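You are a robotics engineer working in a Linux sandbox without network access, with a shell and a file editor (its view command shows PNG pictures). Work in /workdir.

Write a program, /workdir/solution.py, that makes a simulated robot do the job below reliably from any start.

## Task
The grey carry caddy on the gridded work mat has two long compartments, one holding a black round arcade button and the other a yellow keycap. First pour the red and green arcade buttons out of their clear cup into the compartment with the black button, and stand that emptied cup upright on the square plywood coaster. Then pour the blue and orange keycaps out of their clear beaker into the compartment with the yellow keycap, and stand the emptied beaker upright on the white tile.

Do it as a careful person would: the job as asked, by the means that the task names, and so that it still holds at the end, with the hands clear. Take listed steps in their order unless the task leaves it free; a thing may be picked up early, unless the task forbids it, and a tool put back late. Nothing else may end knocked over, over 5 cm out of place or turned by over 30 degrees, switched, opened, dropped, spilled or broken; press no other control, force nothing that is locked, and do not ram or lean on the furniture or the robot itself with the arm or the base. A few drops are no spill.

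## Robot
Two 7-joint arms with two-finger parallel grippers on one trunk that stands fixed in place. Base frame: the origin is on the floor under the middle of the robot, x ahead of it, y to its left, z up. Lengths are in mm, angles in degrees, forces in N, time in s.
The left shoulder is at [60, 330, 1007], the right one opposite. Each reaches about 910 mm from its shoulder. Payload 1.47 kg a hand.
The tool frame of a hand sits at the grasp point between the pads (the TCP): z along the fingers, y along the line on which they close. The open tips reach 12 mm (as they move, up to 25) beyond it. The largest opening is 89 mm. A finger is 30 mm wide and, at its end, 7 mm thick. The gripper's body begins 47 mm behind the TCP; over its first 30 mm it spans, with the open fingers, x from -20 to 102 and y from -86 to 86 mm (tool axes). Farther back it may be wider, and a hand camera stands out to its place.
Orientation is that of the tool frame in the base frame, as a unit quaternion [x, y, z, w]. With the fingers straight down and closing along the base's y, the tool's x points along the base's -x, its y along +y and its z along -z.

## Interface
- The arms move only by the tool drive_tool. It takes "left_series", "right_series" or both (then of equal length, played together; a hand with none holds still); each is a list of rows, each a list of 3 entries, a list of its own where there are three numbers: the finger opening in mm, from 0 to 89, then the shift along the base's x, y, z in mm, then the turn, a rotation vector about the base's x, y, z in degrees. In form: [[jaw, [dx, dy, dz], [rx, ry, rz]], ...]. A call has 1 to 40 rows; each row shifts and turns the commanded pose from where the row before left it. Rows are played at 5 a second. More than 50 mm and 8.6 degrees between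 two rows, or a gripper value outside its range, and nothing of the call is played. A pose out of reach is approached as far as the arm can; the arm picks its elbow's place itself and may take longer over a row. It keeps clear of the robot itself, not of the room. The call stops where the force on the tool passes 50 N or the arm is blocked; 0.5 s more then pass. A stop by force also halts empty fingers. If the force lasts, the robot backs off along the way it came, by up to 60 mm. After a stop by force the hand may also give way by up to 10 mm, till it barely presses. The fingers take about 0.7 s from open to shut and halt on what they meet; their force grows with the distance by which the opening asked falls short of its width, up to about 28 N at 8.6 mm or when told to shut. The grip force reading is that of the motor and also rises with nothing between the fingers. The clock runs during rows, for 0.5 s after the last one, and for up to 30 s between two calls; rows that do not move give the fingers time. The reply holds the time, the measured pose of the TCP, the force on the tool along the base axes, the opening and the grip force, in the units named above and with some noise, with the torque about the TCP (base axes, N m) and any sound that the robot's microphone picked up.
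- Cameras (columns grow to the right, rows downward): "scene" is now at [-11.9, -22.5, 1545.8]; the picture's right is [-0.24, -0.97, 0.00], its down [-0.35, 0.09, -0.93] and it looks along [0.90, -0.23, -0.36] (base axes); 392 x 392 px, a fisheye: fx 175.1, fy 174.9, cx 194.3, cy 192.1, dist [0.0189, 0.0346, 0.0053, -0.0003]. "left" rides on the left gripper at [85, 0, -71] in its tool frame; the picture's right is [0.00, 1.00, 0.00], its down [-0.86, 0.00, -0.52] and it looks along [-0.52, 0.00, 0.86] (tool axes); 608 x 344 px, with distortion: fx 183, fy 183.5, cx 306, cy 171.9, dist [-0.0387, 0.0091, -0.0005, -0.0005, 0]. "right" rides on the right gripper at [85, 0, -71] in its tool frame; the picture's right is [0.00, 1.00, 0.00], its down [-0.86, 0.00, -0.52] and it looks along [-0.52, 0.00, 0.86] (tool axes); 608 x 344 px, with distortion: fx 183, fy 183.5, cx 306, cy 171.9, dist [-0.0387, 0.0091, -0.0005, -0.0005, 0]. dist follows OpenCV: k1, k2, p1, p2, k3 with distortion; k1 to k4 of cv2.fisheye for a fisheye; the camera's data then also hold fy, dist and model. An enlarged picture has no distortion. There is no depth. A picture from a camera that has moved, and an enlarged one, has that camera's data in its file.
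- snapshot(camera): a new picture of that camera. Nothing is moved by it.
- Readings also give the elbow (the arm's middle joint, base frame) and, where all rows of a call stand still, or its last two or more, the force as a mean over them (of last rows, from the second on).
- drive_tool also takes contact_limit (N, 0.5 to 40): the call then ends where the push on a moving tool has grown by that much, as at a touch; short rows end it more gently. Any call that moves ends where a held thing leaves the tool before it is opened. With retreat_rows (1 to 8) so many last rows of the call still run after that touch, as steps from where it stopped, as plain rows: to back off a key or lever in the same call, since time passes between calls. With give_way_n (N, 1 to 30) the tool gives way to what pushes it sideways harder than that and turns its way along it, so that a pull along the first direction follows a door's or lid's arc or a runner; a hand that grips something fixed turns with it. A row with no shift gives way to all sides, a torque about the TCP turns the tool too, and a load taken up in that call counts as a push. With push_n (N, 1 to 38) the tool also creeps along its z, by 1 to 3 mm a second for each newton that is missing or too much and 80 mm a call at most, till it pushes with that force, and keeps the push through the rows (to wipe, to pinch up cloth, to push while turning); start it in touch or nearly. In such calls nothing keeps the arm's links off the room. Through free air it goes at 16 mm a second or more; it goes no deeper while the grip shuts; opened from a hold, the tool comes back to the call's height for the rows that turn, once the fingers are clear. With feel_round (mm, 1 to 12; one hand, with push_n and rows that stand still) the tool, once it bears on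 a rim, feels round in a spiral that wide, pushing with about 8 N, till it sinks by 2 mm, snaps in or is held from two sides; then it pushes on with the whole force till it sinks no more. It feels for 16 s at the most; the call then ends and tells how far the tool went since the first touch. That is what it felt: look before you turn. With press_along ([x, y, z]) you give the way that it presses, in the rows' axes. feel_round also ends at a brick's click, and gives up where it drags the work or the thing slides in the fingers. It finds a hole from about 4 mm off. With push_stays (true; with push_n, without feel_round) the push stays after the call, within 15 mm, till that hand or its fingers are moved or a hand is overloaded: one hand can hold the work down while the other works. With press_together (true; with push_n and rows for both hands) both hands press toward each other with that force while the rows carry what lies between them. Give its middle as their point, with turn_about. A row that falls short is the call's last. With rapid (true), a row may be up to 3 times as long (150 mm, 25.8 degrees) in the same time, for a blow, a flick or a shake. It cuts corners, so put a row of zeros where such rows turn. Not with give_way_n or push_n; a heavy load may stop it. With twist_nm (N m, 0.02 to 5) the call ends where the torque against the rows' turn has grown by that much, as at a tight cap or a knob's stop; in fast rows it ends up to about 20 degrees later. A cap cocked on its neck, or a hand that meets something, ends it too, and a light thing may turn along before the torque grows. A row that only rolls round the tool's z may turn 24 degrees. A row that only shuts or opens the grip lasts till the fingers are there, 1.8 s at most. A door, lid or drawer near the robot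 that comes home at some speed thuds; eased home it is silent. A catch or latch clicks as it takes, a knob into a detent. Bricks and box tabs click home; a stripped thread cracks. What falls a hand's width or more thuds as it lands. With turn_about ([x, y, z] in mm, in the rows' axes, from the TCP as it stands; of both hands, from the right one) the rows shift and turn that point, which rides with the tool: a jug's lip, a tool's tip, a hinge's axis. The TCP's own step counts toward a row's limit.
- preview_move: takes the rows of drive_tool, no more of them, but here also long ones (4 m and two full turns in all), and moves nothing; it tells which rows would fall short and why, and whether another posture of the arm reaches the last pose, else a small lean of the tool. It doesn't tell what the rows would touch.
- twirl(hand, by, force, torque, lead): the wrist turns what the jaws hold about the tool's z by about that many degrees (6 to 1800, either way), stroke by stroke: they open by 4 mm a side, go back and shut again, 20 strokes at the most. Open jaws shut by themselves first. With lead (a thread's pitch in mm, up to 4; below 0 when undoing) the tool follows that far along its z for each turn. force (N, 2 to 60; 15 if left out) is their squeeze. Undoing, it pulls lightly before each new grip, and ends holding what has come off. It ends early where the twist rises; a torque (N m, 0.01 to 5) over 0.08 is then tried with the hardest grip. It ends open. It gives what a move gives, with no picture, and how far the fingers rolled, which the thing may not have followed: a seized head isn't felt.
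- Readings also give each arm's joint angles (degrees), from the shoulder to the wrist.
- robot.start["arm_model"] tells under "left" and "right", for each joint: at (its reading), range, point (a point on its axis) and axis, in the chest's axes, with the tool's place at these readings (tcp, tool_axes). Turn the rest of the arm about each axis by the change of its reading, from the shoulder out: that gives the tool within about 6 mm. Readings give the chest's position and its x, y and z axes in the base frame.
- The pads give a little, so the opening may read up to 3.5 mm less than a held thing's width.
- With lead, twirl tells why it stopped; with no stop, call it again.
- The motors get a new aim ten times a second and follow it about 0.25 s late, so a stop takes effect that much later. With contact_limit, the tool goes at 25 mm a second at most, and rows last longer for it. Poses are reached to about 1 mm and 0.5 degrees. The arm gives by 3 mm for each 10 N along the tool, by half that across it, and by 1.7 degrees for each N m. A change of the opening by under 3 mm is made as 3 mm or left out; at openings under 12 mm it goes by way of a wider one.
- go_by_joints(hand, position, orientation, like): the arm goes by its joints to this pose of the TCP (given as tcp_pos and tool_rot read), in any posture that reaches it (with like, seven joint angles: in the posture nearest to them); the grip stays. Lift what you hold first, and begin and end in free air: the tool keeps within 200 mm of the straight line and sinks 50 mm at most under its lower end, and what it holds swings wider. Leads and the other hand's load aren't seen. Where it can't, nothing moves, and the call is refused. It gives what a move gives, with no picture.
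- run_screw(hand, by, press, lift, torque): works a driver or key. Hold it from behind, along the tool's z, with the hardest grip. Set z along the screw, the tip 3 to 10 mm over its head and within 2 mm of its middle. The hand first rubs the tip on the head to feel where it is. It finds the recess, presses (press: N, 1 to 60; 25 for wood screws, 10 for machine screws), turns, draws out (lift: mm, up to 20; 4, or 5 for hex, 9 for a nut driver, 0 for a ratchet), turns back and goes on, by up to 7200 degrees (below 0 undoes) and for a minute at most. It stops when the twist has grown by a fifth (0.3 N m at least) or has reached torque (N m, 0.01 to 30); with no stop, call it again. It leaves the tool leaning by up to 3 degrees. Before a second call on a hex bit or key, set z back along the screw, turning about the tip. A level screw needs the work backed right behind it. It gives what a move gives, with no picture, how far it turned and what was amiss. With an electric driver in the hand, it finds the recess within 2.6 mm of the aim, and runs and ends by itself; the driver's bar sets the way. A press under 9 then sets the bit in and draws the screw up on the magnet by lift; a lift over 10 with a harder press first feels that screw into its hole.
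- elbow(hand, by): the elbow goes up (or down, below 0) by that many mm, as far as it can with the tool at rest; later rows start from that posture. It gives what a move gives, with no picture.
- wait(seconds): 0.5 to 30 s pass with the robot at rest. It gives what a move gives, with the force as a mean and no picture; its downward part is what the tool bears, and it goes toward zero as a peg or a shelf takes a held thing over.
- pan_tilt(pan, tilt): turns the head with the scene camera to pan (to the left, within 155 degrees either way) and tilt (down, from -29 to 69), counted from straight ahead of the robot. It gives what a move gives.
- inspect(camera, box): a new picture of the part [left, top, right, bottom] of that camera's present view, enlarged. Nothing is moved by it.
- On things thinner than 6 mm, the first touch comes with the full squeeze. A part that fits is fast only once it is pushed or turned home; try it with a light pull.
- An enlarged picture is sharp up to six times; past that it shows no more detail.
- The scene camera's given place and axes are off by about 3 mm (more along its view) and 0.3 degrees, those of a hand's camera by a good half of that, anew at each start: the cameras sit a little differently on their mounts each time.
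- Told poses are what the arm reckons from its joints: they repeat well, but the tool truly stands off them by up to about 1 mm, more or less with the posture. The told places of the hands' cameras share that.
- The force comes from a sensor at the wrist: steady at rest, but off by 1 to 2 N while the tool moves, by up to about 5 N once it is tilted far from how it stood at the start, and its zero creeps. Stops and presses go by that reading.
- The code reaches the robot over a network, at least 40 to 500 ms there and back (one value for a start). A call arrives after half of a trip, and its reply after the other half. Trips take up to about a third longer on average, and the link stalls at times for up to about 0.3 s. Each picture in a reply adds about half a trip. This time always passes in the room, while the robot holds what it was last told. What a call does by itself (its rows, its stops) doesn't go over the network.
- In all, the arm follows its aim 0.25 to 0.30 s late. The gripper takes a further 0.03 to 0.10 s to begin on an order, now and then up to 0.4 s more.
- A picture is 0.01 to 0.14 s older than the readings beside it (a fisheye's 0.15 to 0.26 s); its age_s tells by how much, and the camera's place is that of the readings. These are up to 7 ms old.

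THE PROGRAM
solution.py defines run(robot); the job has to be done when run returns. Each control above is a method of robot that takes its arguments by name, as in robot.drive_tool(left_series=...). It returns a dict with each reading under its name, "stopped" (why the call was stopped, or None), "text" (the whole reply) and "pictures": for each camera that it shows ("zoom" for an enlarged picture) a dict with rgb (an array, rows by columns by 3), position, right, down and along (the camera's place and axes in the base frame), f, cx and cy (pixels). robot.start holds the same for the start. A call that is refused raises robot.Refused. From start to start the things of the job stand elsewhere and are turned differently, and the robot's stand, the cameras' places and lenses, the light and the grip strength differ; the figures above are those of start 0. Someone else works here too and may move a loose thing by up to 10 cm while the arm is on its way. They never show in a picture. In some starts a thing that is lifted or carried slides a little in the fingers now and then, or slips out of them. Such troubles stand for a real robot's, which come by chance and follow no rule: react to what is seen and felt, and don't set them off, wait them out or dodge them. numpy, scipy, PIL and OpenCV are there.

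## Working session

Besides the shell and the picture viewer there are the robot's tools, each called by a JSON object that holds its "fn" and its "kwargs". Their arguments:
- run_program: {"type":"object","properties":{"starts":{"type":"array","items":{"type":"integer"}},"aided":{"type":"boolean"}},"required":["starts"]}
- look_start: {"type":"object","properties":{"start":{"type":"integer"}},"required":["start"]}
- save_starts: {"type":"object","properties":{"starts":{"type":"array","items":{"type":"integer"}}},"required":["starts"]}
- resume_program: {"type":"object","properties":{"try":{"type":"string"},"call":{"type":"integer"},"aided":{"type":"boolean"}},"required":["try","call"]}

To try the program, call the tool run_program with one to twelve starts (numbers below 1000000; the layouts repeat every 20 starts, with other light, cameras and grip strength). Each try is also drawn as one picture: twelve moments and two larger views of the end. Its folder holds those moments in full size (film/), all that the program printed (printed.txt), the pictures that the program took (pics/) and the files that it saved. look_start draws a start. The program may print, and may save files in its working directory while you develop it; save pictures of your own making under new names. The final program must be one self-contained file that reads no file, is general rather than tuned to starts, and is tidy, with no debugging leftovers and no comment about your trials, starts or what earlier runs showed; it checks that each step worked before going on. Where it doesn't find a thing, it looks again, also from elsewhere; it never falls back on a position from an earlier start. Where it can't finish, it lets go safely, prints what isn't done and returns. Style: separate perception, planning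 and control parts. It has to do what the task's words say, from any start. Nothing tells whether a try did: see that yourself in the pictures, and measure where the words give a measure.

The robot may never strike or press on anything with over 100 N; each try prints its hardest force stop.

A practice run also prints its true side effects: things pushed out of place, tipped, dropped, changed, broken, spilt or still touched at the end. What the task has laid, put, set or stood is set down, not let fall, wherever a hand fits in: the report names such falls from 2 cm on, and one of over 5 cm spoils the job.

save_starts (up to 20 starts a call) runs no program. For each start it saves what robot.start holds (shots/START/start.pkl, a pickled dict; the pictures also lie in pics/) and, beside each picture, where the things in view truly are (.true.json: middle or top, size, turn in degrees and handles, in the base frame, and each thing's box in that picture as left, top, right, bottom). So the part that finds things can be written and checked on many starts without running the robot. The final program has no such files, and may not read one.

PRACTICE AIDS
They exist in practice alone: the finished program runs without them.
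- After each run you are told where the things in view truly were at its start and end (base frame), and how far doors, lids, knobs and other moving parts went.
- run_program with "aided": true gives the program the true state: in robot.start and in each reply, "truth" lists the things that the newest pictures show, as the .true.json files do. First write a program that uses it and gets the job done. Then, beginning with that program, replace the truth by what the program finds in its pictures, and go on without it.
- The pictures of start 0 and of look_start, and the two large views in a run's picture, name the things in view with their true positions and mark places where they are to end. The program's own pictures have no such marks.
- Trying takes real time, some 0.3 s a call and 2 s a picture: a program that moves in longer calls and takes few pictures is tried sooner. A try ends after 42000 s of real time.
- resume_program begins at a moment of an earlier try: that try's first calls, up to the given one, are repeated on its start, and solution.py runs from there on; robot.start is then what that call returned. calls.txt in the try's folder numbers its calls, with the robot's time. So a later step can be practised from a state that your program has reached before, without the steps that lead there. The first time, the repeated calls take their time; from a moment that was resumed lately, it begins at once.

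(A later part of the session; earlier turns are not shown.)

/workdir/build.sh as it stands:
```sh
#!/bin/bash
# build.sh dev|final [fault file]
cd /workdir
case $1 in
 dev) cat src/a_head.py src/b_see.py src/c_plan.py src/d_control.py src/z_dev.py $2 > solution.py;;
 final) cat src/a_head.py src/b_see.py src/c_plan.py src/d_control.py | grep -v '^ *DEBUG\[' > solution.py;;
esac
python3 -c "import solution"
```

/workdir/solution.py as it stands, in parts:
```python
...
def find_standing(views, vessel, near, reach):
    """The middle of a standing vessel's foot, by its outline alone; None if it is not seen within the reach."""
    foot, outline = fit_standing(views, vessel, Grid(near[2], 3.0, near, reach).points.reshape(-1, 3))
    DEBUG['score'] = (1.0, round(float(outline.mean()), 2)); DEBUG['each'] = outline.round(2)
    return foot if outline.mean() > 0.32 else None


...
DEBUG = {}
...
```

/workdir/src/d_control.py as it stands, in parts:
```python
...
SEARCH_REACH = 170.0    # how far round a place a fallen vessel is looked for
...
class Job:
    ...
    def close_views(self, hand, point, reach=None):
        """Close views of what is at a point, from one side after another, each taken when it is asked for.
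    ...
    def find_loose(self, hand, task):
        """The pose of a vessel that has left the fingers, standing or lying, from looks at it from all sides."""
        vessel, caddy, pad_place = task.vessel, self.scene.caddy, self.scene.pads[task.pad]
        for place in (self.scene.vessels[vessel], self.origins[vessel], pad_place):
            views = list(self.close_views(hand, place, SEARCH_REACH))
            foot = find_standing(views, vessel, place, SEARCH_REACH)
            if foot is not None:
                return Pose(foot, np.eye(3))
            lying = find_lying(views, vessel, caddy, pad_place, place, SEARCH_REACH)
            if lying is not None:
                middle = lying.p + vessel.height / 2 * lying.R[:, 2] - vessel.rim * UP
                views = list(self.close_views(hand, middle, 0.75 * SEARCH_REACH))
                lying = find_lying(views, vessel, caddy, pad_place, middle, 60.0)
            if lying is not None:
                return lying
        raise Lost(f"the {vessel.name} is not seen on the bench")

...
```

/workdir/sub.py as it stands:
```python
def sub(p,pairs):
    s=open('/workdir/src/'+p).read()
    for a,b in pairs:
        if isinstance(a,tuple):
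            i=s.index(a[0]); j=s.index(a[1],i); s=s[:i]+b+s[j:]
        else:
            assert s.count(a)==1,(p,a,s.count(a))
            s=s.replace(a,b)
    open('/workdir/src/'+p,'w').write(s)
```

{"fn": "run_program", "kwargs": {"starts": [0,1,4,9,15,16], "aided": true}}

```text
start 0: the program ran to its end; ended at 486 s after 292 calls; force stops 0; side effects: beaker tipped; beaker was dropped, not set down; picture: runs/023_start0/film.png
truly, at the start (base frame, mm): empty measuring cup middle [766.0, -330.0, 856.0], turned -90.0 degrees; caddy top [811.0, -109.0, 817.0], turned 0.0 degrees; arcade button middle [766.0, -317.0, 827.0], turned -90.0 degrees; arcade button middle [766.0, -343.0, 827.0], turned -90.0 degrees; plywood coaster middle [645.0, -347.0, 815.0], turned -156.0 degrees; lab beaker middle [779.0, 210.0, 860.0], turned 0.0 degrees; caddy top [811.0, 8.0, 817.0], turned 0.0 degrees; transfer tile middle [727.0, 345.0, 816.0], turned 161.0 degrees
truly, at the end (base frame, mm): empty measuring cup middle [650.0, -346.0, 861.0], turned -91.0 degrees; caddy top [811.0, -109.0, 817.0], turned 0.0 degrees; arcade button middle [711.0, -80.0, 827.0], turned 143.0 degrees; arcade button middle [742.0, -81.0, 827.0], turned 147.0 degrees; plywood coaster middle [645.0, -347.0, 815.0], turned -156.0 degrees; lab beaker middle [812.0, 125.0, 847.0], turned 47.0 degrees; caddy top [811.0, 8.0, 817.0], turned 0.0 degrees; transfer tile middle [727.0, 345.0, 816.0], turned 161.0 degrees
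truly, parts that move: wide cabinet first drawer slides from 0 (shut) to 317 (open) mm: 0 at the start, 0 to 0 on the way, 0 at the end; middle cabinet first drawer slides from 0 (shut) to 383 (open) mm: 0 at the start, 0 to 0 on the way, 0 at the end; middle cabinet second drawer slides from 0 (shut) to 383 (open) mm: -0 at the start, -0 to -0 on the way, -0 at the end
FAULT drop cup carry [ 766. -331.  965.]
Trying again, because of a forced drop.
FAULT drop beaker carry [ 780.  212. 1027.]
Trying again, because of a forced drop.
Trying again, because there is no free way for the left hand.
Trying again, because there is no free way for the left hand.
Trying again, because there is no free way for the left hand.
Giving up, because there is no free way for the left hand.
Not done: pouring the beaker into the compartment with the yellow piece.
Not done: standing the beaker on the tile.

start 1: the program ran to its end; ended at 563 s after 293 calls; force stops 0; side effects: beaker tipped; beaker was dropped, not set down; picture: runs/023_start1/film.png
truly, at the start (base frame, mm): empty measuring cup middle [617.0, -330.0, 856.0], turned -90.0 degrees; caddy top [662.0, -109.0, 817.0], turned 0.0 degrees; arcade button middle [617.0, -317.0, 827.0], turned -90.0 degrees; arcade button middle [617.0, -343.0, 827.0], turned -90.0 degrees; plywood coaster middle [582.0, -444.0, 815.0], turned 79.0 degrees; lab beaker middle [630.0, 210.0, 860.0], turned 0.0 degrees; caddy top [662.0, 8.0, 817.0], turned 0.0 degrees; transfer tile middle [521.0, 352.0, 816.0], turned 137.0 degrees
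truly, at the end (base frame, mm): empty measuring cup middle [582.0, -445.0, 861.0], turned 25.0 degrees; caddy top [662.0, -109.0, 817.0], turned 0.0 degrees; arcade button middle [631.0, -87.0, 827.0], turned -61.0 degrees; plywood coaster middle [582.0, -444.0, 815.0], turned 79.0 degrees; lab beaker middle [572.0, 147.0, 846.0], turned -40.0 degrees; caddy top [662.0, 8.0, 817.0], turned 0.0 degrees; transfer tile middle [521.0, 352.0, 816.0], turned 137.0 degrees
truly, parts that move: wide cabinet first drawer slides from 0 (shut) to 317 (open) mm: 0 at the start, 0 to 0 on the way, 0 at the end; middle cabinet first drawer slides from 0 (shut) to 383 (open) mm: 0 at the start, 0 to 0 on the way, 0 at the end; middle cabinet second drawer slides from 0 (shut) to 383 (open) mm: -0 at the start, -0 to -0 on the way, -0 at the end
FAULT drop cup hover_over [ 624. -265.  964.]
Trying again, because of a forced drop.
FAULT drop beaker carry [ 627.  212. 1029.]
Trying again, because of a forced drop.
Trying again, because there is no free way for the left hand.
Trying again, because there is no free way for the left hand.
Trying again, because there is no free way for the left hand.
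Giving up, because there is no free way for the left hand.
Not done: pouring the beaker into the compartment with the yellow piece.
Not done: standing the beaker on the tile.

start 4: the program ran to its end; ended at 504 s after 307 calls; force stops 0; side effects: none; picture: runs/023_start4/film.png
truly, at the start (base frame, mm): empty measuring cup middle [655.0, -208.0, 856.0], turned -90.0 degrees; caddy top [700.0, 13.0, 817.0], turned 0.0 degrees; arcade button middle [655.0, -195.0, 827.0], turned -90.0 degrees; arcade button middle [655.0, -221.0, 827.0], turned -90.0 degrees; plywood coaster middle [625.0, -366.0, 815.0], turned -109.0 degrees; lab beaker middle [668.0, 332.0, 860.0], turned 0.0 degrees; caddy top [700.0, 130.0, 817.0], turned 0.0 degrees; transfer tile middle [639.0, 482.0, 816.0], turned 151.0 degrees
truly, at the end (base frame, mm): empty measuring cup middle [626.0, -367.0, 861.0], turned -44.0 degrees; caddy top [700.0, 13.0, 817.0], turned 0.0 degrees; plywood coaster middle [625.0, -366.0, 815.0], turned -109.0 degrees; lab beaker middle [644.0, 476.0, 867.0], turned 101.0 degrees; caddy top [700.0, 130.0, 817.0], turned 0.0 degrees; keycap middle [697.0, 169.0, 822.0], turned 69.0 degrees; keycap middle [589.0, 103.0, 822.0], turned 87.0 degrees; transfer tile middle [639.0, 482.0, 816.0], turned 151.0 degrees
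truly, parts that move: wide cabinet first drawer slides from 0 (shut) to 317 (open) mm: 0 at the start, 0 to 0 on the way, 0 at the end; middle cabinet first drawer slides from 0 (shut) to 383 (open) mm: 0 at the start, 0 to 0 on the way, 0 at the end; middle cabinet second drawer slides from 0 (shut) to 383 (open) mm: -0 at the start, -0 to -0 on the way, -0 at the end
FAULT drop cup hover_over [ 668. -163.  988.]
Trying again, because of a forced drop.
Trying again, because the cup is not where it was.
FAULT drop beaker carry [ 664.  337. 1025.]
Trying again, because of a forced drop.
Trying again, because there is no free way for the left hand.

start 9: the program ran to its end; ended at 373 s after 235 calls; force stops 0; side effects: measuring cup was dropped, not set down; beaker was dropped, not set down; picture: runs/023_start9/film.png
truly, at the start (base frame, mm): empty measuring cup middle [705.0, -276.0, 856.0], turned -90.0 degrees; caddy top [750.0, -55.0, 817.0], turned 0.0 degrees; arcade button middle [705.0, -263.0, 827.0], turned -90.0 degrees; arcade button middle [705.0, -289.0, 827.0], turned -90.0 degrees; plywood coaster middle [576.0, -388.0, 815.0], turned 160.0 degrees; lab beaker middle [718.0, 264.0, 860.0], turned 0.0 degrees; caddy top [750.0, 62.0, 817.0], turned 0.0 degrees; transfer tile middle [570.0, 273.0, 816.0], turned 1.0 degrees
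truly, at the end (base frame, mm): empty measuring cup middle [581.0, -386.0, 861.0], turned 84.0 degrees; caddy top [750.0, -56.0, 817.0], turned 0.0 degrees; plywood coaster middle [576.0, -388.0, 815.0], turned 160.0 degrees; lab beaker middle [573.0, 273.0, 867.0], turned -132.0 degrees; caddy top [749.0, 61.0, 817.0], turned 0.0 degrees; keycap middle [833.0, 76.0, 826.0], turned 54.0 degrees; keycap middle [751.0, 40.0, 826.0], turned 126.0 degrees; transfer tile middle [570.0, 273.0, 816.0], turned 1.0 degrees
truly, parts that move: wide cabinet first drawer slides from 0 (shut) to 317 (open) mm: 0 at the start, 0 to 0 on the way, 0 at the end; middle cabinet first drawer slides from 0 (shut) to 383 (open) mm: 0 at the start, 0 to 0 on the way, 0 at the end; middle cabinet second drawer slides from 0 (shut) to 383 (open) mm: -0 at the start, -0 to -0 on the way, -0 at the end
FAULT drop cup hover_over [ 653. -210. 1016.]
Trying again, because of a forced drop.
FAULT drop beaker hover_over [624. 197. 997.]
Trying again, because of a forced drop.
Trying again, because the beaker is not where it was.

start 15: the program ran to its end; ended at 387 s after 212 calls; force stops 0; side effects: none; picture: runs/023_start15/film.png
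truly, at the start (base frame, mm): empty measuring cup middle [584.0, -330.0, 856.0], turned -90.0 degrees; caddy top [629.0, -109.0, 817.0], turned 0.0 degrees; arcade button middle [584.0, -317.0, 827.0], turned -90.0 degrees; arcade button middle [584.0, -343.0, 827.0], turned -90.0 degrees; plywood coaster middle [629.0, -435.0, 815.0], turned -89.0 degrees; lab beaker middle [597.0, 210.0, 860.0], turned 0.0 degrees; caddy top [629.0, 8.0, 817.0], turned 0.0 degrees; transfer tile middle [445.0, 253.0, 816.0], turned -81.0 degrees
truly, at the end (base frame, mm): empty measuring cup middle [629.0, -437.0, 861.0], turned -109.0 degrees; caddy top [629.0, -109.0, 817.0], turned 0.0 degrees; arcade button middle [614.0, -102.0, 827.0], turned 103.0 degrees; arcade button middle [562.0, -78.0, 827.0], turned 33.0 degrees; plywood coaster middle [629.0, -435.0, 815.0], turned -89.0 degrees; lab beaker middle [445.0, 254.0, 867.0], turned -62.0 degrees; caddy top [629.0, 8.0, 817.0], turned 0.0 degrees; keycap middle [740.0, 189.0, 818.0], turned 156.0 degrees; keycap middle [484.0, 39.0, 822.0], turned 43.0 degrees; transfer tile middle [445.0, 253.0, 816.0], turned -81.0 degrees
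truly, parts that move: wide cabinet first drawer slides from 0 (shut) to 317 (open) mm: 0 at the start, 0 to 0 on the way, 0 at the end; middle cabinet first drawer slides from 0 (shut) to 383 (open) mm: 0 at the start, 0 to 0 on the way, 0 at the end; middle cabinet second drawer slides from 0 (shut) to 383 (open) mm: -0 at the start, -0 to -0 on the way, -0 at the end
FAULT drop cup carry [ 582. -330.  994.]
Trying again, because of a forced drop.
FAULT drop beaker carry [ 596.  212. 1004.]
Trying again, because of a forced drop.
Not done: the blue piece is not seen in the compartment with the yellow one.

start 16: the program ran to its end; ended at 262 s after 175 calls; force stops 0; side effects: none; picture: runs/023_start16/film.png
truly, at the start (base frame, mm): empty measuring cup middle [655.0, -365.0, 856.0], turned -90.0 degrees; caddy top [700.0, -144.0, 817.0], turned 0.0 degrees; arcade button middle [655.0, -352.0, 827.0], turned -90.0 degrees; arcade button middle [655.0, -378.0, 827.0], turned -90.0 degrees; plywood coaster middle [521.0, -323.0, 815.0], turned -153.0 degrees; lab beaker middle [668.0, 175.0, 860.0], turned 0.0 degrees; caddy top [700.0, -27.0, 817.0], turned 0.0 degrees; transfer tile middle [531.0, 208.0, 816.0], turned -55.0 degrees
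truly, at the end (base frame, mm): empty measuring cup middle [520.0, -322.0, 861.0], turned -84.0 degrees; caddy top [700.0, -144.0, 817.0], turned 0.0 degrees; arcade button middle [578.0, -109.0, 827.0], turned 75.0 degrees; plywood coaster middle [521.0, -323.0, 815.0], turned -153.0 degrees; lab beaker middle [530.0, 208.0, 867.0], turned 5.0 degrees; caddy top [700.0, -27.0, 817.0], turned 0.0 degrees; keycap middle [566.0, -51.0, 826.0], turned 127.0 degrees; keycap middle [589.0, -63.0, 826.0], turned -13.0 degrees; transfer tile middle [531.0, 208.0, 816.0], turned -55.0 degrees
truly, parts that move: wide cabinet first drawer slides from 0 (shut) to 317 (open) mm: 0 at the start, 0 to 0 on the way, 0 at the end; middle cabinet first drawer slides from 0 (shut) to 383 (open) mm: 0 at the start, 0 to 0 on the way, 0 at the end
FAULT drop cup carry [ 652. -366.  970.]
Trying again, because of a forced drop.
FAULT drop beaker carry [664. 182. 978.]
Trying again, because of a forced drop.
```

```bash
cd /workdir && python3 - <<'EOF'
import json
for r,name,h in (('023_start9','empty measuring cup','right'),('023_start9','lab beaker','left')):
  on=False; prev=None
  for l in open(f'/workdir/runs/{r}/log.jsonl'):
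    d=json.loads(l); st=[s.split(':')[0] for s in d['stack']]
    if d['call']=='see' and on and d['what']==[name.split()[-1]] and d['fn'] in('find_standing','find_lying'): print('    ',d['fn'],d['result'] and [round(x) for x in d['result']],d['debug']['score'][1])
    if d['call']=='drive_tool' and h+'_series' in d['args']:
        on=on or 'hover_over' in st
        t=[(t['centre'],t['tilt']) for t in d.get('truth') or [] if t['name']==name]
        if on and 'close_views' not in st and 'park' not in st and 'look_into' not in st: print(d['n'],st[-4:-1],d.get(h+'_tcp_pos'),d.get(h+'_opening'),t,[e for e in d['extra'] if 'heard' in e])
EOF
```

```text
38 ['<genexpr>', 'hover_over', 'follow'] [653.3, -210.5, 959.8] 76.2 [([589.0, -211.0, 847.0], 85)] ['heard: thud']
39 ['recover', 'withdraw', 'let_go'] [653.3, -210.0, 959.5] 88.7 [([589.0, -211.0, 847.0], 85)] []
40 ['withdraw', 'let_go', 'move'] [597.5, -258.5, 1033.7] 88.7 [([589.0, -211.0, 847.0], 85)] []
     find_standing None 0.2
     find_lying [633, -207, 842] 0.49
     find_lying [633, -207, 842] 0.45
81 ['centre_wrist', 'follow', 'move'] [500.2, -379.8, 1201.7] 88.7 [([589.0, -211.0, 847.0], 85)] []
83 ['stand_up', 'follow', 'move'] [502.1, -213.1, 933.8] 88.7 [([589.0, -211.0, 847.0], 85)] []
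84 ['feel_way', 'follow', 'move'] [570.9, -214.9, 853.0] 88.7 [([589.0, -211.0, 847.0], 85)] []
85 ['retrieve', 'stand_up', 'grip'] [570.9, -214.9, 853.0] 73.4 [([590.0, -212.0, 847.0], 84)] []
86 ['stand_up', 'follow', 'move'] [570.5, -214.4, 913.3] 73.4 [([589.0, -211.0, 907.0], 84)] []
88 ['withdraw', 'follow', 'move'] [704.8, -275.8, 944.0] 73.4 [([708.0, -273.0, 924.0], 1)] []
90 ['withdraw', 'follow', 'move'] [705.0, -277.0, 899.5] 73.4 [([709.0, -274.0, 879.0], 1)] []
91 ['withdraw', 'set_down', 'move'] [705.6, -276.9, 876.0] 73.4 [([709.0, -274.0, 856.0], 1)] []
92 ['withdraw', 'set_down', 'let_go'] [705.6, -276.9, 876.0] 88.7 [([709.0, -274.0, 856.0], 0)] []
93 ['set_down', 'let_go', 'move'] [644.7, -318.9, 949.9] 88.7 [([709.0, -274.0, 856.0], 0)] []
97 ['approach', 'follow', 'move'] [653.7, -330.6, 949.4] 88.7 [([709.0, -274.0, 856.0], 0)] []
     find_standing [710, -273, 810] 0.44
99 ['feel_way', 'follow', 'move'] [679.8, -301.7, 912.4] 88.7 [([709.0, -274.0, 856.0], 0)] []
     find_standing [711, -273, 810] 0.4
101 ['feel_way', 'follow', 'move'] [707.7, -276.4, 873.6] 88.7 [([709.0, -274.0, 856.0], 0)] []
     find_standing [712, -273, 810] 0.37
103 ['advance', 'pick_up', 'grip'] [707.4, -276.6, 873.7] 74.1 [([709.0, -274.0, 856.0], 0)] []
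104 ['pick_up', 'follow', 'move'] [707.0, -275.8, 913.7] 74.1 [([709.0, -274.0, 896.0], 0)] []
107 ['hover_over', 'follow', 'move'] [574.5, -392.8, 903.5] 74.1 [([577.0, -391.0, 885.0], 0)] []
109 ['hover_over', 'follow', 'move'] [578.7, -388.0, 902.0] 74.1 [([581.0, -386.0, 884.0], 0)] []
110 ['stand', 'set_down', 'move'] [579.3, -387.9, 878.8] 74.1 [([581.0, -387.0, 861.0], 1)] []
111 ['stand', 'set_down', 'let_go'] [579.2, -387.7, 878.6] 88.7 [([581.0, -386.0, 861.0], 0)] []
112 ['set_down', 'let_go', 'move'] [510.3, -416.8, 953.0] 88.7 [([581.0, -386.0, 861.0], 0)] []
     find_standing [584, -387, 815] 0.39
     find_standing [580, -388, 815] 0.43
149 ['<genexpr>', 'hover_over', 'follow'] [623.4, 197.0, 940.9] 72.1 [([628.0, 199.0, 865.0], 8)] ['heard: thud']
150 ['recover', 'withdraw', 'let_go'] [623.3, 196.1, 941.0] 88.7 [([630.0, 199.0, 864.0], 8)] []
151 ['withdraw', 'let_go', 'move'] [581.3, 258.8, 1015.1] 88.7 [([630.0, 199.0, 864.0], 8)] []
     find_standing [632, 194, 810] 0.34
177 ['approach', 'follow', 'move'] [597.5, 263.7, 959.4] 88.7 [([677.0, 221.0, 862.0], 2)] []
     find_standing None 0.18
179 ['recover', 'withdraw', 'let_go'] [597.2, 263.8, 958.0] 88.7 [([690.0, 224.0, 860.0], 0)] []
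180 ['withdraw', 'let_go', 'move'] [564.5, 329.1, 1033.2] 88.7 [([690.0, 224.0, 860.0], 0)] []
     find_standing [687, 223, 810] 0.55
206 ['approach', 'follow', 'move'] [636.1, 283.0, 958.5] 88.7 [([690.0, 224.0, 860.0], 0)] []
     find_standing [687, 222, 810] 0.49
208 ['feel_way', 'follow', 'move'] [659.3, 255.2, 923.0] 88.7 [([690.0, 224.0, 860.0], 0)] []
     find_standing [686, 222, 810] 0.5
210 ['feel_way', 'follow', 'move'] [682.3, 225.1, 883.9] 88.7 [([690.0, 224.0, 860.0], 0)] []
     find_standing [689, 219, 810] 0.53
212 ['advance', 'pick_up', 'grip'] [683.2, 226.5, 886.3] 73.1 [([689.0, 221.0, 861.0], 1)] []
213 ['pick_up', 'follow', 'move'] [682.5, 225.4, 924.3] 73.1 [([688.0, 220.0, 899.0], 1)] []
216 ['hover_over', 'follow', 'move'] [561.7, 279.2, 916.8] 73.1 [([568.0, 276.0, 892.0], 1)] []
218 ['hover_over', 'follow', 'move'] [565.4, 277.1, 917.4] 73.1 [([573.0, 273.0, 892.0], 2)] []
219 ['stand', 'set_down', 'move'] [565.5, 277.1, 893.5] 73.1 [([573.0, 273.0, 868.0], 2)] []
220 ['stand', 'set_down', 'let_go'] [565.6, 277.0, 893.5] 88.7 [([573.0, 273.0, 867.0], 0)] []
221 ['set_down', 'let_go', 'move'] [504.1, 322.1, 964.5] 88.7 [([573.0, 273.0, 867.0], 0)] []
     find_standing [566, 272, 817] 0.51
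```

```bash
cd /workdir && python3 - <<'EOF'
from sub import sub
sub('d_control.py',[
('''            foot = find_standing(views, vessel, place, SEARCH_REACH)
''','''            if not views:
                continue
            foot = find_standing(views, vessel, place, SEARCH_REACH)
'''),
('''                views = list(self.close_views(hand, middle, 0.75 * SEARCH_REACH))
''','''                views += self.close_views(hand, middle, 0.75 * SEARCH_REACH)
'''),
])
EOF
./build.sh final; wc -l solution.py; awk 'length>120{print FILENAME": "FNR}' solution.py; python3 -m pyflakes solution.py 2>&1 | head; python3 - <<'EOF'
import re,ast
s=open('/workdir/solution.py').read(); t=ast.parse(s)
names=set()
for n in ast.walk(t):
    if isinstance(n,(ast.FunctionDef,ast.ClassDef)): names.add(n.name)
    if isinstance(n,ast.Name) and isinstance(n.ctx,ast.Store) and n.id.isupper(): names.add(n.id)
print([n for n in names if len(re.findall(r'\b'+n+r'\b',s))<2])
print(re.findall(r'.*(?:DEBUG|open\(|truth|start \d|trial).*',s))
EOF
timeout 1500 python3 /tmp/tp.py 125 | tail -8
```

```text
1369 solution.py
python3.13: No module named pyflakes
['run']
[]
16 r g: az40 room31 gap37 p: az18 room29 gap17 lip[110.  95.  50.  35.  25.  20.  15.] x-41 sw10 q[146.  49.] s: az40 room35 gap20 cv: az-17 room30 gap56 cv2: az-11 room34 gap79 c0: az17 room21 gap114 c1: az-108 room29 gap96 c2: az-40 room-20 gap91 c3: az97 room31 gap112 1.1s
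16 l g: az40 room31 gap47 p: az-4 room34 gap16 lip[120. 105.  60.  35.  25.  20.  15.] x-5 sw0 q[  9. -61.] s: az30 room37 gap21 cv: az-14 room29 gap56 cv2: az-10 room33 gap83 c0: az17 room23 gap105 c1: az-108 room28 gap106 c2: az-39 room-18 gap105 c3: az97 room31 gap107 0.9s
17 r g: az40 room31 gap37 p: az23 room38 gap17 lip[110.  95.  50.  35.  25.  20.  15.] x-41 sw10 q[137.  53.] s: az40 room40 gap20 cv: az-15 room33 gap55 cv2: az-12 room34 gap79 c0: az17 room18 gap114 c1: az-108 room29 gap114 c2: az-39 room-25 gap97 c3: az87 room33 gap112 1.0s
17 l g: az40 room31 gap47 p: az-10 room30 gap16 lip[120. 105.  60.  35.  25.  20.  15.] x-40 sw0 q[ 19. -60.] s: az30 room31 gap21 cv: az-15 room31 gap54 cv2: az-10 room33 gap85 c0: az17 room23 gap105 c1: az-108 room27 gap106 c2: az-39 room-18 gap105 c3: az97 room31 gap107 1.0s
18 r g: az40 room31 gap37 p: az-5 room34 gap16 lip[110.  95.  50.  35.  25.  20.  15.] x-6 sw0 q[ 11. -61.] s: az30 room33 gap19 cv: az-14 room24 gap53 cv2: az-10 room33 gap84 c0: az17 room23 gap114 c1: az-108 room28 gap114 c2: az-40 room-17 gap112 c3: az97 room31 gap112 1.0s
18 l g: az40 room31 gap47 p: az18 room27 gap17 lip[120. 105.  60.  45.  35.  30.  30.] x-39 sw-0 q[148.  57.] s: az30 room66 gap21 cv: az-17 room51 gap58 cv2: az-12 room34 gap79 c0: az-1 room26 gap105 c1: az-104 room12 gap105 c2: az-38 room-28 gap105 c3: az71 room33 gap105 1.1s
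19 r g: az40 room31 gap37 p: az20 room33 gap17 lip[110.  95.  50.  35.  25.  20.  15.] x-41 sw10 q[142.  54.] s: az40 room45 gap20 cv: az-17 room32 gap54 cv2: az-12 room34 gap79 c0: az-1 room24 gap112 c1: az-133 room20 gap115 c2: az-39 room-29 gap112 c3: az87 room32 gap112 0.9s
19 l g: az40 room31 gap47 p: az-9 room29 gap16 lip[120. 105.  60.  35.  25.  20.  15.] x-5 sw0 q[ 16. -66.] s: az30 room35 gap21 cv: az-26 room27 gap53 cv2: az-10 room33 gap85 c0: az17 room22 gap105 c1: az-108 room28 gap106 c2: az-39 room-20 gap105 c3: az97 room31 gap107 0.9s
```

```bash
cd /workdir && ./build.sh final && wc -l solution.py && grep -c DEBUG solution.py; ls runs | tail -5; python -c "import ast;ast.parse(open('solution.py').read())"
```

```text
1369 solution.py
0
023_start1
023_start15
023_start16
023_start4
023_start9
```

```bash
cd /workdir && sed -n 1,480p solution.py
```

```text
"""Pour two clear vessels into their compartments of a caddy and stand each on its pad.

The file has four parts: the things of the job, perception (pictures to places),
planning (places to paths) and control (driving the robot and checking each step).
Lengths are in mm and angles in degrees, in the base frame unless said otherwise.
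"""

import itertools
from collections import namedtuple

import cv2
import numpy as np
from scipy.spatial.transform import Rotation

# ======================================================================================
# The things of the job, and common geometry
# ======================================================================================

Vessel = namedtuple("Vessel", "name height rim foot width piece_height contents")
Pad = namedtuple("Pad", "name side thickness colour")
Task = namedtuple("Task", "vessel marker pad")

CUP = Vessel("cup", 85.0, 37.0, 28.0, 73.5, 20.0, ("red", "green"))
BEAKER = Vessel("beaker", 95.0, 34.5, 33.0, 69.0, 11.0, ("blue", "orange"))
COASTER = Pad("coaster", 90.0, 5.0, "wood")
TILE = Pad("tile", 100.0, 7.0, "white")
TASKS = (Task(CUP, "black", COASTER), Task(BEAKER, "yellow", TILE))

UP = np.array([0.0, 0.0, 1.0])
Pose = namedtuple("Pose", "p R")


def unit(vector):
    return vector / np.linalg.norm(vector, axis=-1, keepdims=True)


def heading(azimuth):
    """The level direction that lies `azimuth` to the left of straight ahead."""
    return np.array([np.cos(np.radians(azimuth)), np.sin(np.radians(azimuth)), 0.0])


def circle(centre, radius, count=16):
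    """Points on a level circle."""
    return centre + radius * np.array([heading(360.0 * k / count) for k in range(count)])


def turn_matrix(rotation_vector):
    return Rotation.from_rotvec(rotation_vector, degrees=True).as_matrix()


def turn_between(first, second):
    """The rotation vector that takes one orientation to another."""
    return Rotation.from_matrix(second @ first.T).as_rotvec(degrees=True)


def shifted(pose, shift):
    return Pose(pose.p + shift, pose.R)


def at_height(pose, z):
    return Pose(np.array([pose.p[0], pose.p[1], z]), pose.R)


def between(first, second, share):
    """The pose that lies a share of the way from one pose to another."""
    return Pose(first.p + share * (second.p - first.p), turn_matrix(share * turn_between(first.R, second.R)) @ first.R)


def level_gap(first, second):
    return float(np.linalg.norm(np.asarray(first)[:2] - np.asarray(second)[:2]))


class Caddy:
    """The caddy's place and shape. Its own x runs along the divider, its z up from its base."""

    HALF_LENGTH, HALF_WIDTH, CORNER, BEAD = 176.0, 126.0, 36.0, 4.0
    FLOOR, RIM, TOP = 4.0, 118.0, 210.0
    HANDLE_HALF_LENGTH, DIVIDER_HALF_WIDTH = 100.0, 6.0

    def __init__(self, centre, yaw):
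        self.centre = np.asarray(centre, float)
        self.yaw = (yaw + 90.0) % 180.0 - 90.0
        self.axes = turn_matrix(self.yaw * UP)

    def to_base(self, points):
        return self.centre + np.asarray(points, float) @ self.axes.T

    def to_own(self, points):
        return (points - self.centre) @ self.axes

    def lies_at(self, centres, yaw):
        """Whether it lies at the given places with the given yaw, as nearly as a look can tell."""
        turn = abs((yaw - self.yaw + 90.0) % 180.0 - 90.0)
        return (np.linalg.norm(centres[..., :2] - self.centre[:2], axis=-1) < 14.0) & (turn < 2.5)

    @classmethod
    def beyond_rim(cls, own):
        """Level distance from the rim's middle line, below zero on its inner side."""
        over = np.abs(own[..., :2]) - (cls.HALF_LENGTH - cls.CORNER, cls.HALF_WIDTH - cls.CORNER)
        outside = np.linalg.norm(np.maximum(over, 0.0), axis=-1)
        return outside + np.minimum(over.max(axis=-1), 0.0) - cls.CORNER

    def distance(self, points):
        """Distance of points from the caddy's walls and divider."""
        own = self.to_own(points)
        x, y, z = np.abs(own[..., 0]), np.abs(own[..., 1]), own[..., 2]
        wall = np.hypot(np.maximum(np.abs(self.beyond_rim(own)) - self.BEAD, 0.0), np.maximum(z - self.RIM, 0.0))
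        slope = (self.TOP - self.RIM) / (self.HALF_LENGTH - self.HANDLE_HALF_LENGTH)
        off_slope = (z - self.RIM + slope * (x - self.HALF_LENGTH)) / np.hypot(1.0, slope)
        off_plate = np.maximum(np.maximum(off_slope, z - self.TOP), x - self.HALF_LENGTH)
        divider = np.hypot(np.maximum(y - self.DIVIDER_HALF_WIDTH, 0.0), np.maximum(off_plate, 0.0))
        return np.minimum(wall, divider)


def vessel_rings(vessel, count=16, levels=(0.0, 0.33, 0.66, 1.0)):
    """Points on the vessel's wall, about the middle of its foot with z along its axis."""
    rings = [circle(level * vessel.height * UP, vessel.foot + level * (vessel.rim - vessel.foot), count)
             for level in levels]
    return np.vstack(rings)


# ======================================================================================
# Perception
# ======================================================================================

REACH_LOW, REACH_HIGH = np.array([300.0, -800.0]), np.array([1100.0, 800.0])
FINGER_ROW, PALM_ROW = 0.57, 0.86   # shares of a hand camera's picture above the fingers and above the palm
OUT_OF_SIGHT = -1000.0


def lattice(*ranges):
    return np.stack(np.meshgrid(*ranges, indexing="ij"), axis=-1).reshape(-1, len(ranges))


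def span(reach, step):
    return np.arange(-reach, reach + step / 2, step)


def ramp(values, start, width):
    return np.clip((values - start) / width, 0.0, 1.0)


def blurred(image, sigma):
    return cv2.GaussianBlur(image, (0, 0), sigma)


def slopes(image):
    """An image's derivatives along its columns and along its rows."""
    return cv2.Sobel(image, cv2.CV_32F, 1, 0, scale=0.125), cv2.Sobel(image, cv2.CV_32F, 0, 1, scale=0.125)


def white_balanced(rgb):
    """The picture with its greyish parts made grey."""
    low, high = rgb.min(axis=2), rgb.max(axis=2)
    greyish = rgb[(low > 0.8 * high) & (low > 60.0) & (high < 245.0)]
    if len(greyish) < 500:
        return rgb
    return rgb / np.median(greyish / greyish.mean(axis=1, keepdims=True), axis=0)


class View:
    """A picture together with the camera that took it."""

    def __init__(self, picture, on_hand=False):
        self.rgb = white_balanced(np.asarray(picture["rgb"], np.float32))
        self.eye = np.array(picture["position"], float)
        self.axes = np.column_stack([picture["right"], picture["down"], picture["along"]])
        self.focal = np.array([picture["f"], picture.get("fy", picture["f"])])
        self.middle = np.array([picture["cx"], picture["cy"]])
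        self.distortion = picture.get("dist", [0.0] * 5)
        rows = np.linspace(0.0, 1.0, len(self.rgb))[:, None] * np.full(self.rgb.shape[1], on_hand)
        self.free, self.off_palm = (rows < FINGER_ROW).astype(np.float32), (rows < PALM_ROW).astype(np.float32)
        self.shade = np.log(self.rgb.mean(axis=2) + 12.0)

    def project(self, points):
        """Pixels (column, row) of points; those out of sight land far outside the picture."""
        own = (points - self.eye) @ self.axes
        depth = np.maximum(own[..., 2], 1e-3)
        x, y = own[..., 0] / depth, own[..., 1] / depth
        square = np.minimum(x * x + y * y, 6.0)
        k1, k2, p1, p2, k3 = self.distortion
        gain = 1.0 + square * (k1 + square * (k2 + square * k3))
        bent = np.stack([x * gain + 2 * p1 * x * y + p2 * (square + 2 * x * x),
                         y * gain + 2 * p2 * x * y + p1 * (square + 2 * y * y)], axis=-1)
        return np.where(square[..., None] < 6.0, bent * self.focal + self.middle, OUT_OF_SIGHT).astype(np.float32)

    def box(self, points):
        """The part of the picture that holds the points."""
        pixels, size = self.project(points), self.rgb.shape[1::-1]
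        return np.clip([pixels.min(axis=0), pixels.max(axis=0)], 0, size).astype(int).ravel().tolist()

    def covered(self, points):
        """A mask of the part of the picture that the points span."""
        pixels, mask = self.project(points).astype(np.int32), np.zeros_like(self.free)
        in_sight = pixels[pixels[:, 0] != OUT_OF_SIGHT]
        return cv2.fillConvexPoly(mask, cv2.convexHull(in_sight), 1.0) if len(in_sight) else mask


def sampled(image, pixels):
    """An image's values at a table of pixels, zero outside it."""
    return cv2.remap(image, pixels, None, cv2.INTER_LINEAR, borderMode=cv2.BORDER_CONSTANT)


class Grid:
    """Level points at even spacing: x grows with the row and y with the column."""

    def __init__(self, z, step, near=None, reach=0.0):
        low, high = (REACH_LOW, REACH_HIGH) if near is None else (near[:2] - reach, near[:2] + reach)
        x, y = np.meshgrid(*(np.arange(low[k], high[k] + step / 2, step) for k in (0, 1)), indexing="ij")
        self.step, self.points = step, np.stack([x, y, np.full_like(x, z)], axis=-1)

    def seen_from_above(self, view, image, mask):
        """An image of the view, redrawn on the grid, and where that lies within the mask."""
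        pixels = view.project(self.points)
        valid = cv2.erode((sampled(mask, pixels) > 0.999).astype(np.float32), np.ones((5, 5), np.uint8))
        return cv2.remap(image, pixels, None, cv2.INTER_LINEAR, borderMode=cv2.BORDER_REPLICATE), valid

    def along_outline(self, image, offsets, weights=1.0):
        """For each grid point, the weighted mean of the image at the given level offsets from it."""
        half = int(np.abs(offsets).max() / self.step) + 1
        kernel = np.zeros((2 * half + 1, 2 * half + 1), np.float32)
        np.add.at(kernel, tuple(np.rint(offsets[:, :2] / self.step).astype(int).T + half), weights / len(offsets))
        return cv2.filter2D(image, -1, kernel, borderType=cv2.BORDER_CONSTANT)

    def best(self, scores):
        """The place and the value of the highest score."""
        return self.points[np.unravel_index(scores.argmax(), scores.shape)], float(scores.max())


# ---- the bench


def fine_pattern(grid, view):
    shade, valid = grid.seen_from_above(view, blurred(view.shade, grid.step / 5.0), view.free)
    detail = blurred(shade, 0.8) - blurred(shade, 2.5)
    return valid * detail / np.sqrt(blurred(detail * detail, 5.0) + 4e-4)


def find_table(pairs):
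    """The height of the bench: the level on which the two views of each pair show the same pattern."""
    def agreement(z, step):
        grid = Grid(z, step)
        return sum((fine_pattern(grid, first) * fine_pattern(grid, second)).mean() for first, second in pairs)

    rough = max(np.arange(600.0, 1000.0, 8.0), key=lambda z: agreement(z, 5.0))
    return float(max(rough + span(8.0, 1.0), key=lambda z: agreement(z, 2.5)))


# ---- the caddy


def rim_side(half_length, half_width):
    """Points along the side of the rim that lies `half_length` out along x, and the outward direction at each."""
    straight = half_width - Caddy.CORNER
    along = span(straight + Caddy.CORNER * np.pi / 4, 5.0)
    on_straight = np.clip(along, -straight, straight)
    angle = (along - on_straight) / Caddy.CORNER
    outward = np.column_stack([np.cos(angle), np.sin(angle)])
    return lattice([half_length - Caddy.CORNER], on_straight) + Caddy.CORNER * outward, outward


def turned(points, yaw):
    return points @ turn_matrix(yaw * UP)[:2, :2].T


def bright_lines(grid, view):
    """Narrow bright lines on the grid, as the cosine and sine of twice the direction across them."""
    shade, valid = grid.seen_from_above(view, view.shade, view.off_palm)
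    along_y, along_x = slopes(blurred(shade, 3.5 / grid.step))
    (xy, xx), yy = slopes(along_x), slopes(along_y)[0]
    lines = np.stack([yy - xx, -2 * xy]) * (4.0 / grid.step) ** 2
    return valid * (xx + yy < 0) * lines / (np.linalg.norm(lines, axis=0) + 0.03)


def match_rim(views, grid, yaws, known):
    """The best place, score and yaw. The sides' scores are multiplied, so that all four have to show."""
    def side_score(points, outward, out):
        offsets, (x, y) = turned(points, out), turned(outward, out).T
        score = grid.along_outline(cosines, offsets, x * x - y * y) + grid.along_outline(sines, offsets, 2 * x * y)
        return np.maximum(score, 0.0) + 0.02

    lines = np.mean([bright_lines(grid, view) for view in views], axis=0, dtype=np.float32)
    cosines, sines = (blurred(part, 0.7) for part in lines)
    sides = 2 * [rim_side(Caddy.HALF_LENGTH, Caddy.HALF_WIDTH), rim_side(Caddy.HALF_WIDTH, Caddy.HALF_LENGTH)]
    matches = []
    for yaw in yaws:
        scores = [side_score(*side, yaw + 90.0 * k) for k, side in enumerate(sides)]
        unmoved = known is not None and known.lies_at(grid.points, yaw)
        matches.append(grid.best(np.prod(scores, axis=0) ** 0.25 * (1.0 + 0.5 * unmoved)) + (yaw,))
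    return max(matches, key=lambda match: match[1])


def find_caddy(views, table, known=None):
    """The caddy, found by the bright bead of its rim: the known one unless it has clearly moved; None if not seen."""
    z = table + Caddy.RIM - 2.0
    centre, _, yaw = match_rim(views, Grid(z, 4.0), np.arange(-90.0, 90.0, 3.0), known)
    centre, score, yaw = match_rim(views, Grid(z, 2.0, centre, 240.0), yaw + span(2.0, 0.5), known)
    if score < 0.22:
        return None
    return known if known is not None and known.lies_at(centre, yaw) else Caddy((centre[0], centre[1], table), yaw)


# ---- the pads


def pad_evidence(grid, view, pad):
    """On the grid: the direction in which it turns brighter, and how much it has the pad's colour."""
    rgb, valid = grid.seen_from_above(view, view.rgb, view.free)
    along_y, along_x = slopes(blurred(np.log(rgb[..., 0] + 12.0), 0.8))
    rise = np.stack([along_x, along_y])
    warmth = (rgb[..., 0] - rgb[..., 2]) / (rgb[..., 0] + 20.0)
    warm = ramp(warmth, 0.1, 0.1)
    colour = ramp(rgb[..., 0], 90.0, 40.0) * (warm if pad.colour == "wood" else 1.0 - warm)
    return valid * rise / (np.linalg.norm(rise, axis=0) + 0.08), valid * colour


def match_pad(view, pad, caddy, grid, yaws):
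    """The best place, score and yaw. The clearest side is left out, so that a mere edge or corner counts little."""
    rise, colour = pad_evidence(grid, view, pad)
    inside = cv2.blur(colour, (int(0.6 * pad.side / grid.step) | 1,) * 2)
    weight = (0.2 + 0.8 * inside) * (Caddy.beyond_rim(caddy.to_own(grid.points)) > 0.0)
    edge = pad.side * lattice((0.5,), span(0.46, 0.04))
    matches = []
    for yaw in yaws:
        sides = np.array([grid.along_outline(np.tensordot(-heading(out)[:2], rise, 1), turned(edge, out))
                          for out in yaw + np.arange(0.0, 360.0, 90.0)])
        edges = (sides.sum(axis=0) - sides.max(axis=0)) / 3
        matches.append(grid.best(edges * weight) + (yaw,))
    return max(matches, key=lambda match: match[1])


def find_pad(views, pad, caddy, near=None):
    """The middle of a pad's top, found as a bright square of its size and colour; None if it is not seen."""
    z, found = caddy.centre[2] + pad.thickness, []
    for view in views:
        centre, _, yaw = match_pad(view, pad, caddy, Grid(z, 4.0, near, 200.0), np.arange(0.0, 90.0, 5.0))
        found.append(match_pad(view, pad, caddy, Grid(z, 1.5, centre, pad.side), yaw + span(4.0, 1.0)))
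    centre, score, _ = max(found, key=lambda match: match[1])
    expected = near is not None and level_gap(centre, near) < 25.0
    return centre if score > (0.2 if expected else 0.45) else None


# ---- the loose pieces

Colour = namedtuple("Colour", "hue spread saturation")
COLOURS = {"red": Colour(358.0, 16.0, 0.11), "green": Colour(128.0, 38.0, 0.09), "blue": Colour(230.0, 18.0, 0.27),
           "orange": Colour(16.0, 11.0, 0.36), "yellow": Colour(48.0, 12.0, 0.3)}


def colour_share(view, colour):
    """For each pixel, from 0 to 1: how clearly it has the colour."""
    hue, saturation, value = cv2.split(cv2.cvtColor(blurred(view.rgb, 0.7), cv2.COLOR_RGB2HSV))
    nearness = 1.0 - np.abs((hue - colour.hue + 180.0) % 360.0 - 180.0) / colour.spread
    return ramp(nearness, -0.2, 0.4) * ramp(saturation, colour.saturation, 0.1) * ramp(value, 35.0, 25.0)


def contents_evidence(view, vessel, grid):
    """For each of the vessel's pieces and each place of its foot, from 0 to 1: how clearly the piece shows in it."""
    size = int(2 * (vessel.foot - 6.0) / grid.step) | 1
    disc = cv2.getStructuringElement(cv2.MORPH_ELLIPSE, (size, size))
    pixels = view.project(grid.points + vessel.piece_height * UP)
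    evidence = []
    for colour in vessel.contents:
        share = sampled(colour_share(view, COLOURS[colour]) * view.free, pixels)
        spots = blurred(share, 4.0 / grid.step) - 1.5 * blurred(share, 22.0 / grid.step)
        evidence.append(cv2.dilate(np.clip(spots / 0.3, 0.0, 1.0), disc).ravel())
    return evidence


# ---- the vessels


def edge_field(view, sigma):
    """Edge strength from 0 to 1, as the cosine and sine of twice the direction across the edge."""
    across, down = slopes(blurred(np.log(view.rgb + 30.0), 0.6))
    xx, yy, xy = (blurred(product.mean(axis=2), sigma) for product in (across * across, down * down, across * down))
    energy = xx + yy + 1e-9
    strength = np.sqrt(energy) / (np.sqrt(energy) + 0.025)
    return np.stack([xx - yy, 2 * xy], axis=-1) * (view.off_palm * strength / energy)[..., None]


def vessel_outline(vessel, feet, axes, eye):
    """Points and directions of the lines that a vessel shows to an eye: its flanks, rim and foot."""
    feet, axes = np.broadcast_arrays(feet[:, None], axes[:, None])
    eye_height = np.sum((eye - feet) * axes, axis=-1, keepdims=True)
    sideways = eye - feet - eye_height * axes
    front = unit(sideways)
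    beside = np.cross(axes, front)
    flare = (vessel.rim - vessel.foot) / vessel.height
    cos = np.clip((vessel.foot + flare * eye_height) / np.linalg.norm(sideways, axis=-1, keepdims=True), -1.0, 1.0)
    heights = np.linspace(0.06, 0.94, 14)[:, None] * vessel.height
    lines = []
    for side in (-1.0, 1.0):
        out = cos * front + side * np.sqrt(1.0 - cos * cos) * beside
        lines.append((feet + heights * axes + (vessel.foot + flare * heights) * out, axes + flare * out))
    for height, radius, angle in ((vessel.height, vessel.rim, np.linspace(-np.pi, np.pi, 28, endpoint=False)),
                                  (0.5, vessel.foot, np.linspace(-1.1, 1.1, 16)),
                                  (3.0, vessel.foot - 2.0, np.pi + np.linspace(-1.1, 1.1, 10))):
        cos, sin = np.cos(angle)[:, None], np.sin(angle)[:, None]
        lines.append((feet + height * axes + radius * (cos * front + sin * beside), cos * beside - sin * front))
    lines = [np.broadcast_arrays(*line) for line in lines]
    return tuple(np.concatenate(part, axis=1) for part in zip(*lines))


def outline_scores(view, field, vessel, feet, axes=UP[None], foot_stress=0.0):
    """For each pose of the vessel: how well the picture's edges follow its outline, with a stress on the foot's end."""
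    points, directions = vessel_outline(vessel, feet, axes, view.eye)
    pixels = view.project(points)
    x, y = np.moveaxis(view.project(points + 0.5 * directions) - pixels, -1, 0)
    edges = sampled(field, pixels)
    follows = ((y * y - x * x) * edges[..., 0] - 2 * x * y * edges[..., 1]) / (x * x + y * y + 1e-9)
    levels = (points[0] - feet[0]) @ axes[0] / vessel.height
    return np.average(follows, axis=1, weights=1.0 + foot_stress * (1.0 - 2.0 * levels))


def fit_standing(views, vessel, feet, preference=0.0):
    """The foot, near one of the given ones and on its level, whose outline fits the views best, and its scores."""
    def scores(places, sigma):
        return np.array([outline_scores(view, edge_field(view, sigma), vessel, places) for view in views])

    rough = feet[np.argmax(scores(feet, 1.5).mean(axis=0) + preference)]
    nearby = rough + lattice(span(8.0, 1.0), span(8.0, 1.0), span(4.0, 2.0))
    fine = scores(nearby, 0.8)
    best = fine.mean(axis=0).argmax()
    return np.append(nearby[best, :2], rough[2]), fine[:, best]


def find_filled(views, vessel, table, near=None):
    """The middle of a standing vessel's foot, by the pieces in it and its outline; None if it is not seen."""
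    grid = Grid(table, 3.0, near, 150.0)
    feet = grid.points.reshape(-1, 3)
    pieces = np.array([contents_evidence(view, vessel, grid) for view in views])
    together = np.sqrt((pieces.mean(axis=0) + 0.02).prod(axis=0))
    likely = np.argsort(-together)[:600]
    foot, outline = fit_standing(views, vessel, feet[likely], 0.5 * together[likely])
    shown = pieces[..., np.linalg.norm(feet - foot, axis=1) < 12.0].max(axis=(0, 2)) > 0.4
    seen = (shown.all() and outline.max() > 0.2) or (shown.any() and near is not None and outline.max() > 0.33)
    return foot if seen else None


def find_standing(views, vessel, near, reach):
    """The middle of a standing vessel's foot, by its outline alone; None if it is not seen within the reach."""
    foot, outline = fit_standing(views, vessel, Grid(near[2], 3.0, near, reach).points.reshape(-1, 3))
    return foot if outline.mean() > 0.32 else None


def find_lying(views, vessel, caddy, pad_place, near, reach):
    """The pose of the foot of a vessel on its side, with x downward; None if it is not seen within the reach.

    Its ends are told apart by the taper, and by the thick foot showing more clearly than the thin rim.
    The pad is left out of the pictures, since its straight edges could pass for the vessel's flanks.
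    """
    def best_fit(middles, azimuths, sigma):
        fields = [edge_field(view, sigma) * (1.0 - view.covered(circle(pad_place, 78.0)))[..., None] for view in views]
        fits = []
        for azimuth in azimuths:
            turn = turn_matrix(azimuth * UP) @ turn_matrix((0.0, 90.0 - taper, 0.0))
            feet = middles - vessel.height / 2 * turn[:, 2]
            scores = np.mean([outline_scores(view, field, vessel, feet, turn.T[2:], 0.7)
                              for view, field in zip(views, fields)], axis=0)
            fits.append((scores.max(), azimuth, middles[scores.argmax()], Pose(feet[scores.argmax()], turn)))
        return max(fits)

    taper = np.degrees(np.arctan((vessel.rim - vessel.foot) / vessel.height))
    points = Grid(caddy.centre[2] + (vessel.rim + vessel.foot) / 2, 5.0, near, reach).points
    beside_caddy = points[Caddy.beyond_rim(caddy.to_own(points)) > 20.0]
    if not len(beside_caddy):
        return None
    _, azimuth, middle, _ = best_fit(beside_caddy, np.arange(0.0, 360.0, 10.0), 1.8)
    score, _, _, pose = best_fit(middle + lattice(span(9.0, 1.5), span(9.0, 1.5), span(4.0, 2.0)),
                                 azimuth + lattice((0.0, 180.0), span(8.0, 2.0)).sum(axis=1), 0.8)
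    return pose if score > 0.34 else None


def find_hold(view, vessel, hand, hold):
    """The pose of the held vessel in the tool frame, which changes as it slides and swivels in the fingers."""
    usual = usual_hold(vessel)
    grip = usual.p + (vessel.height - GRIP_DEPTH) * usual.R[:, 2]
    change = np.zeros(4)
    for sigma, reaches, steps in ((1.5, (27.0, 2.0, 27.0, 20.0), (3.0, 2.0, 3.0, 2.5)),
```

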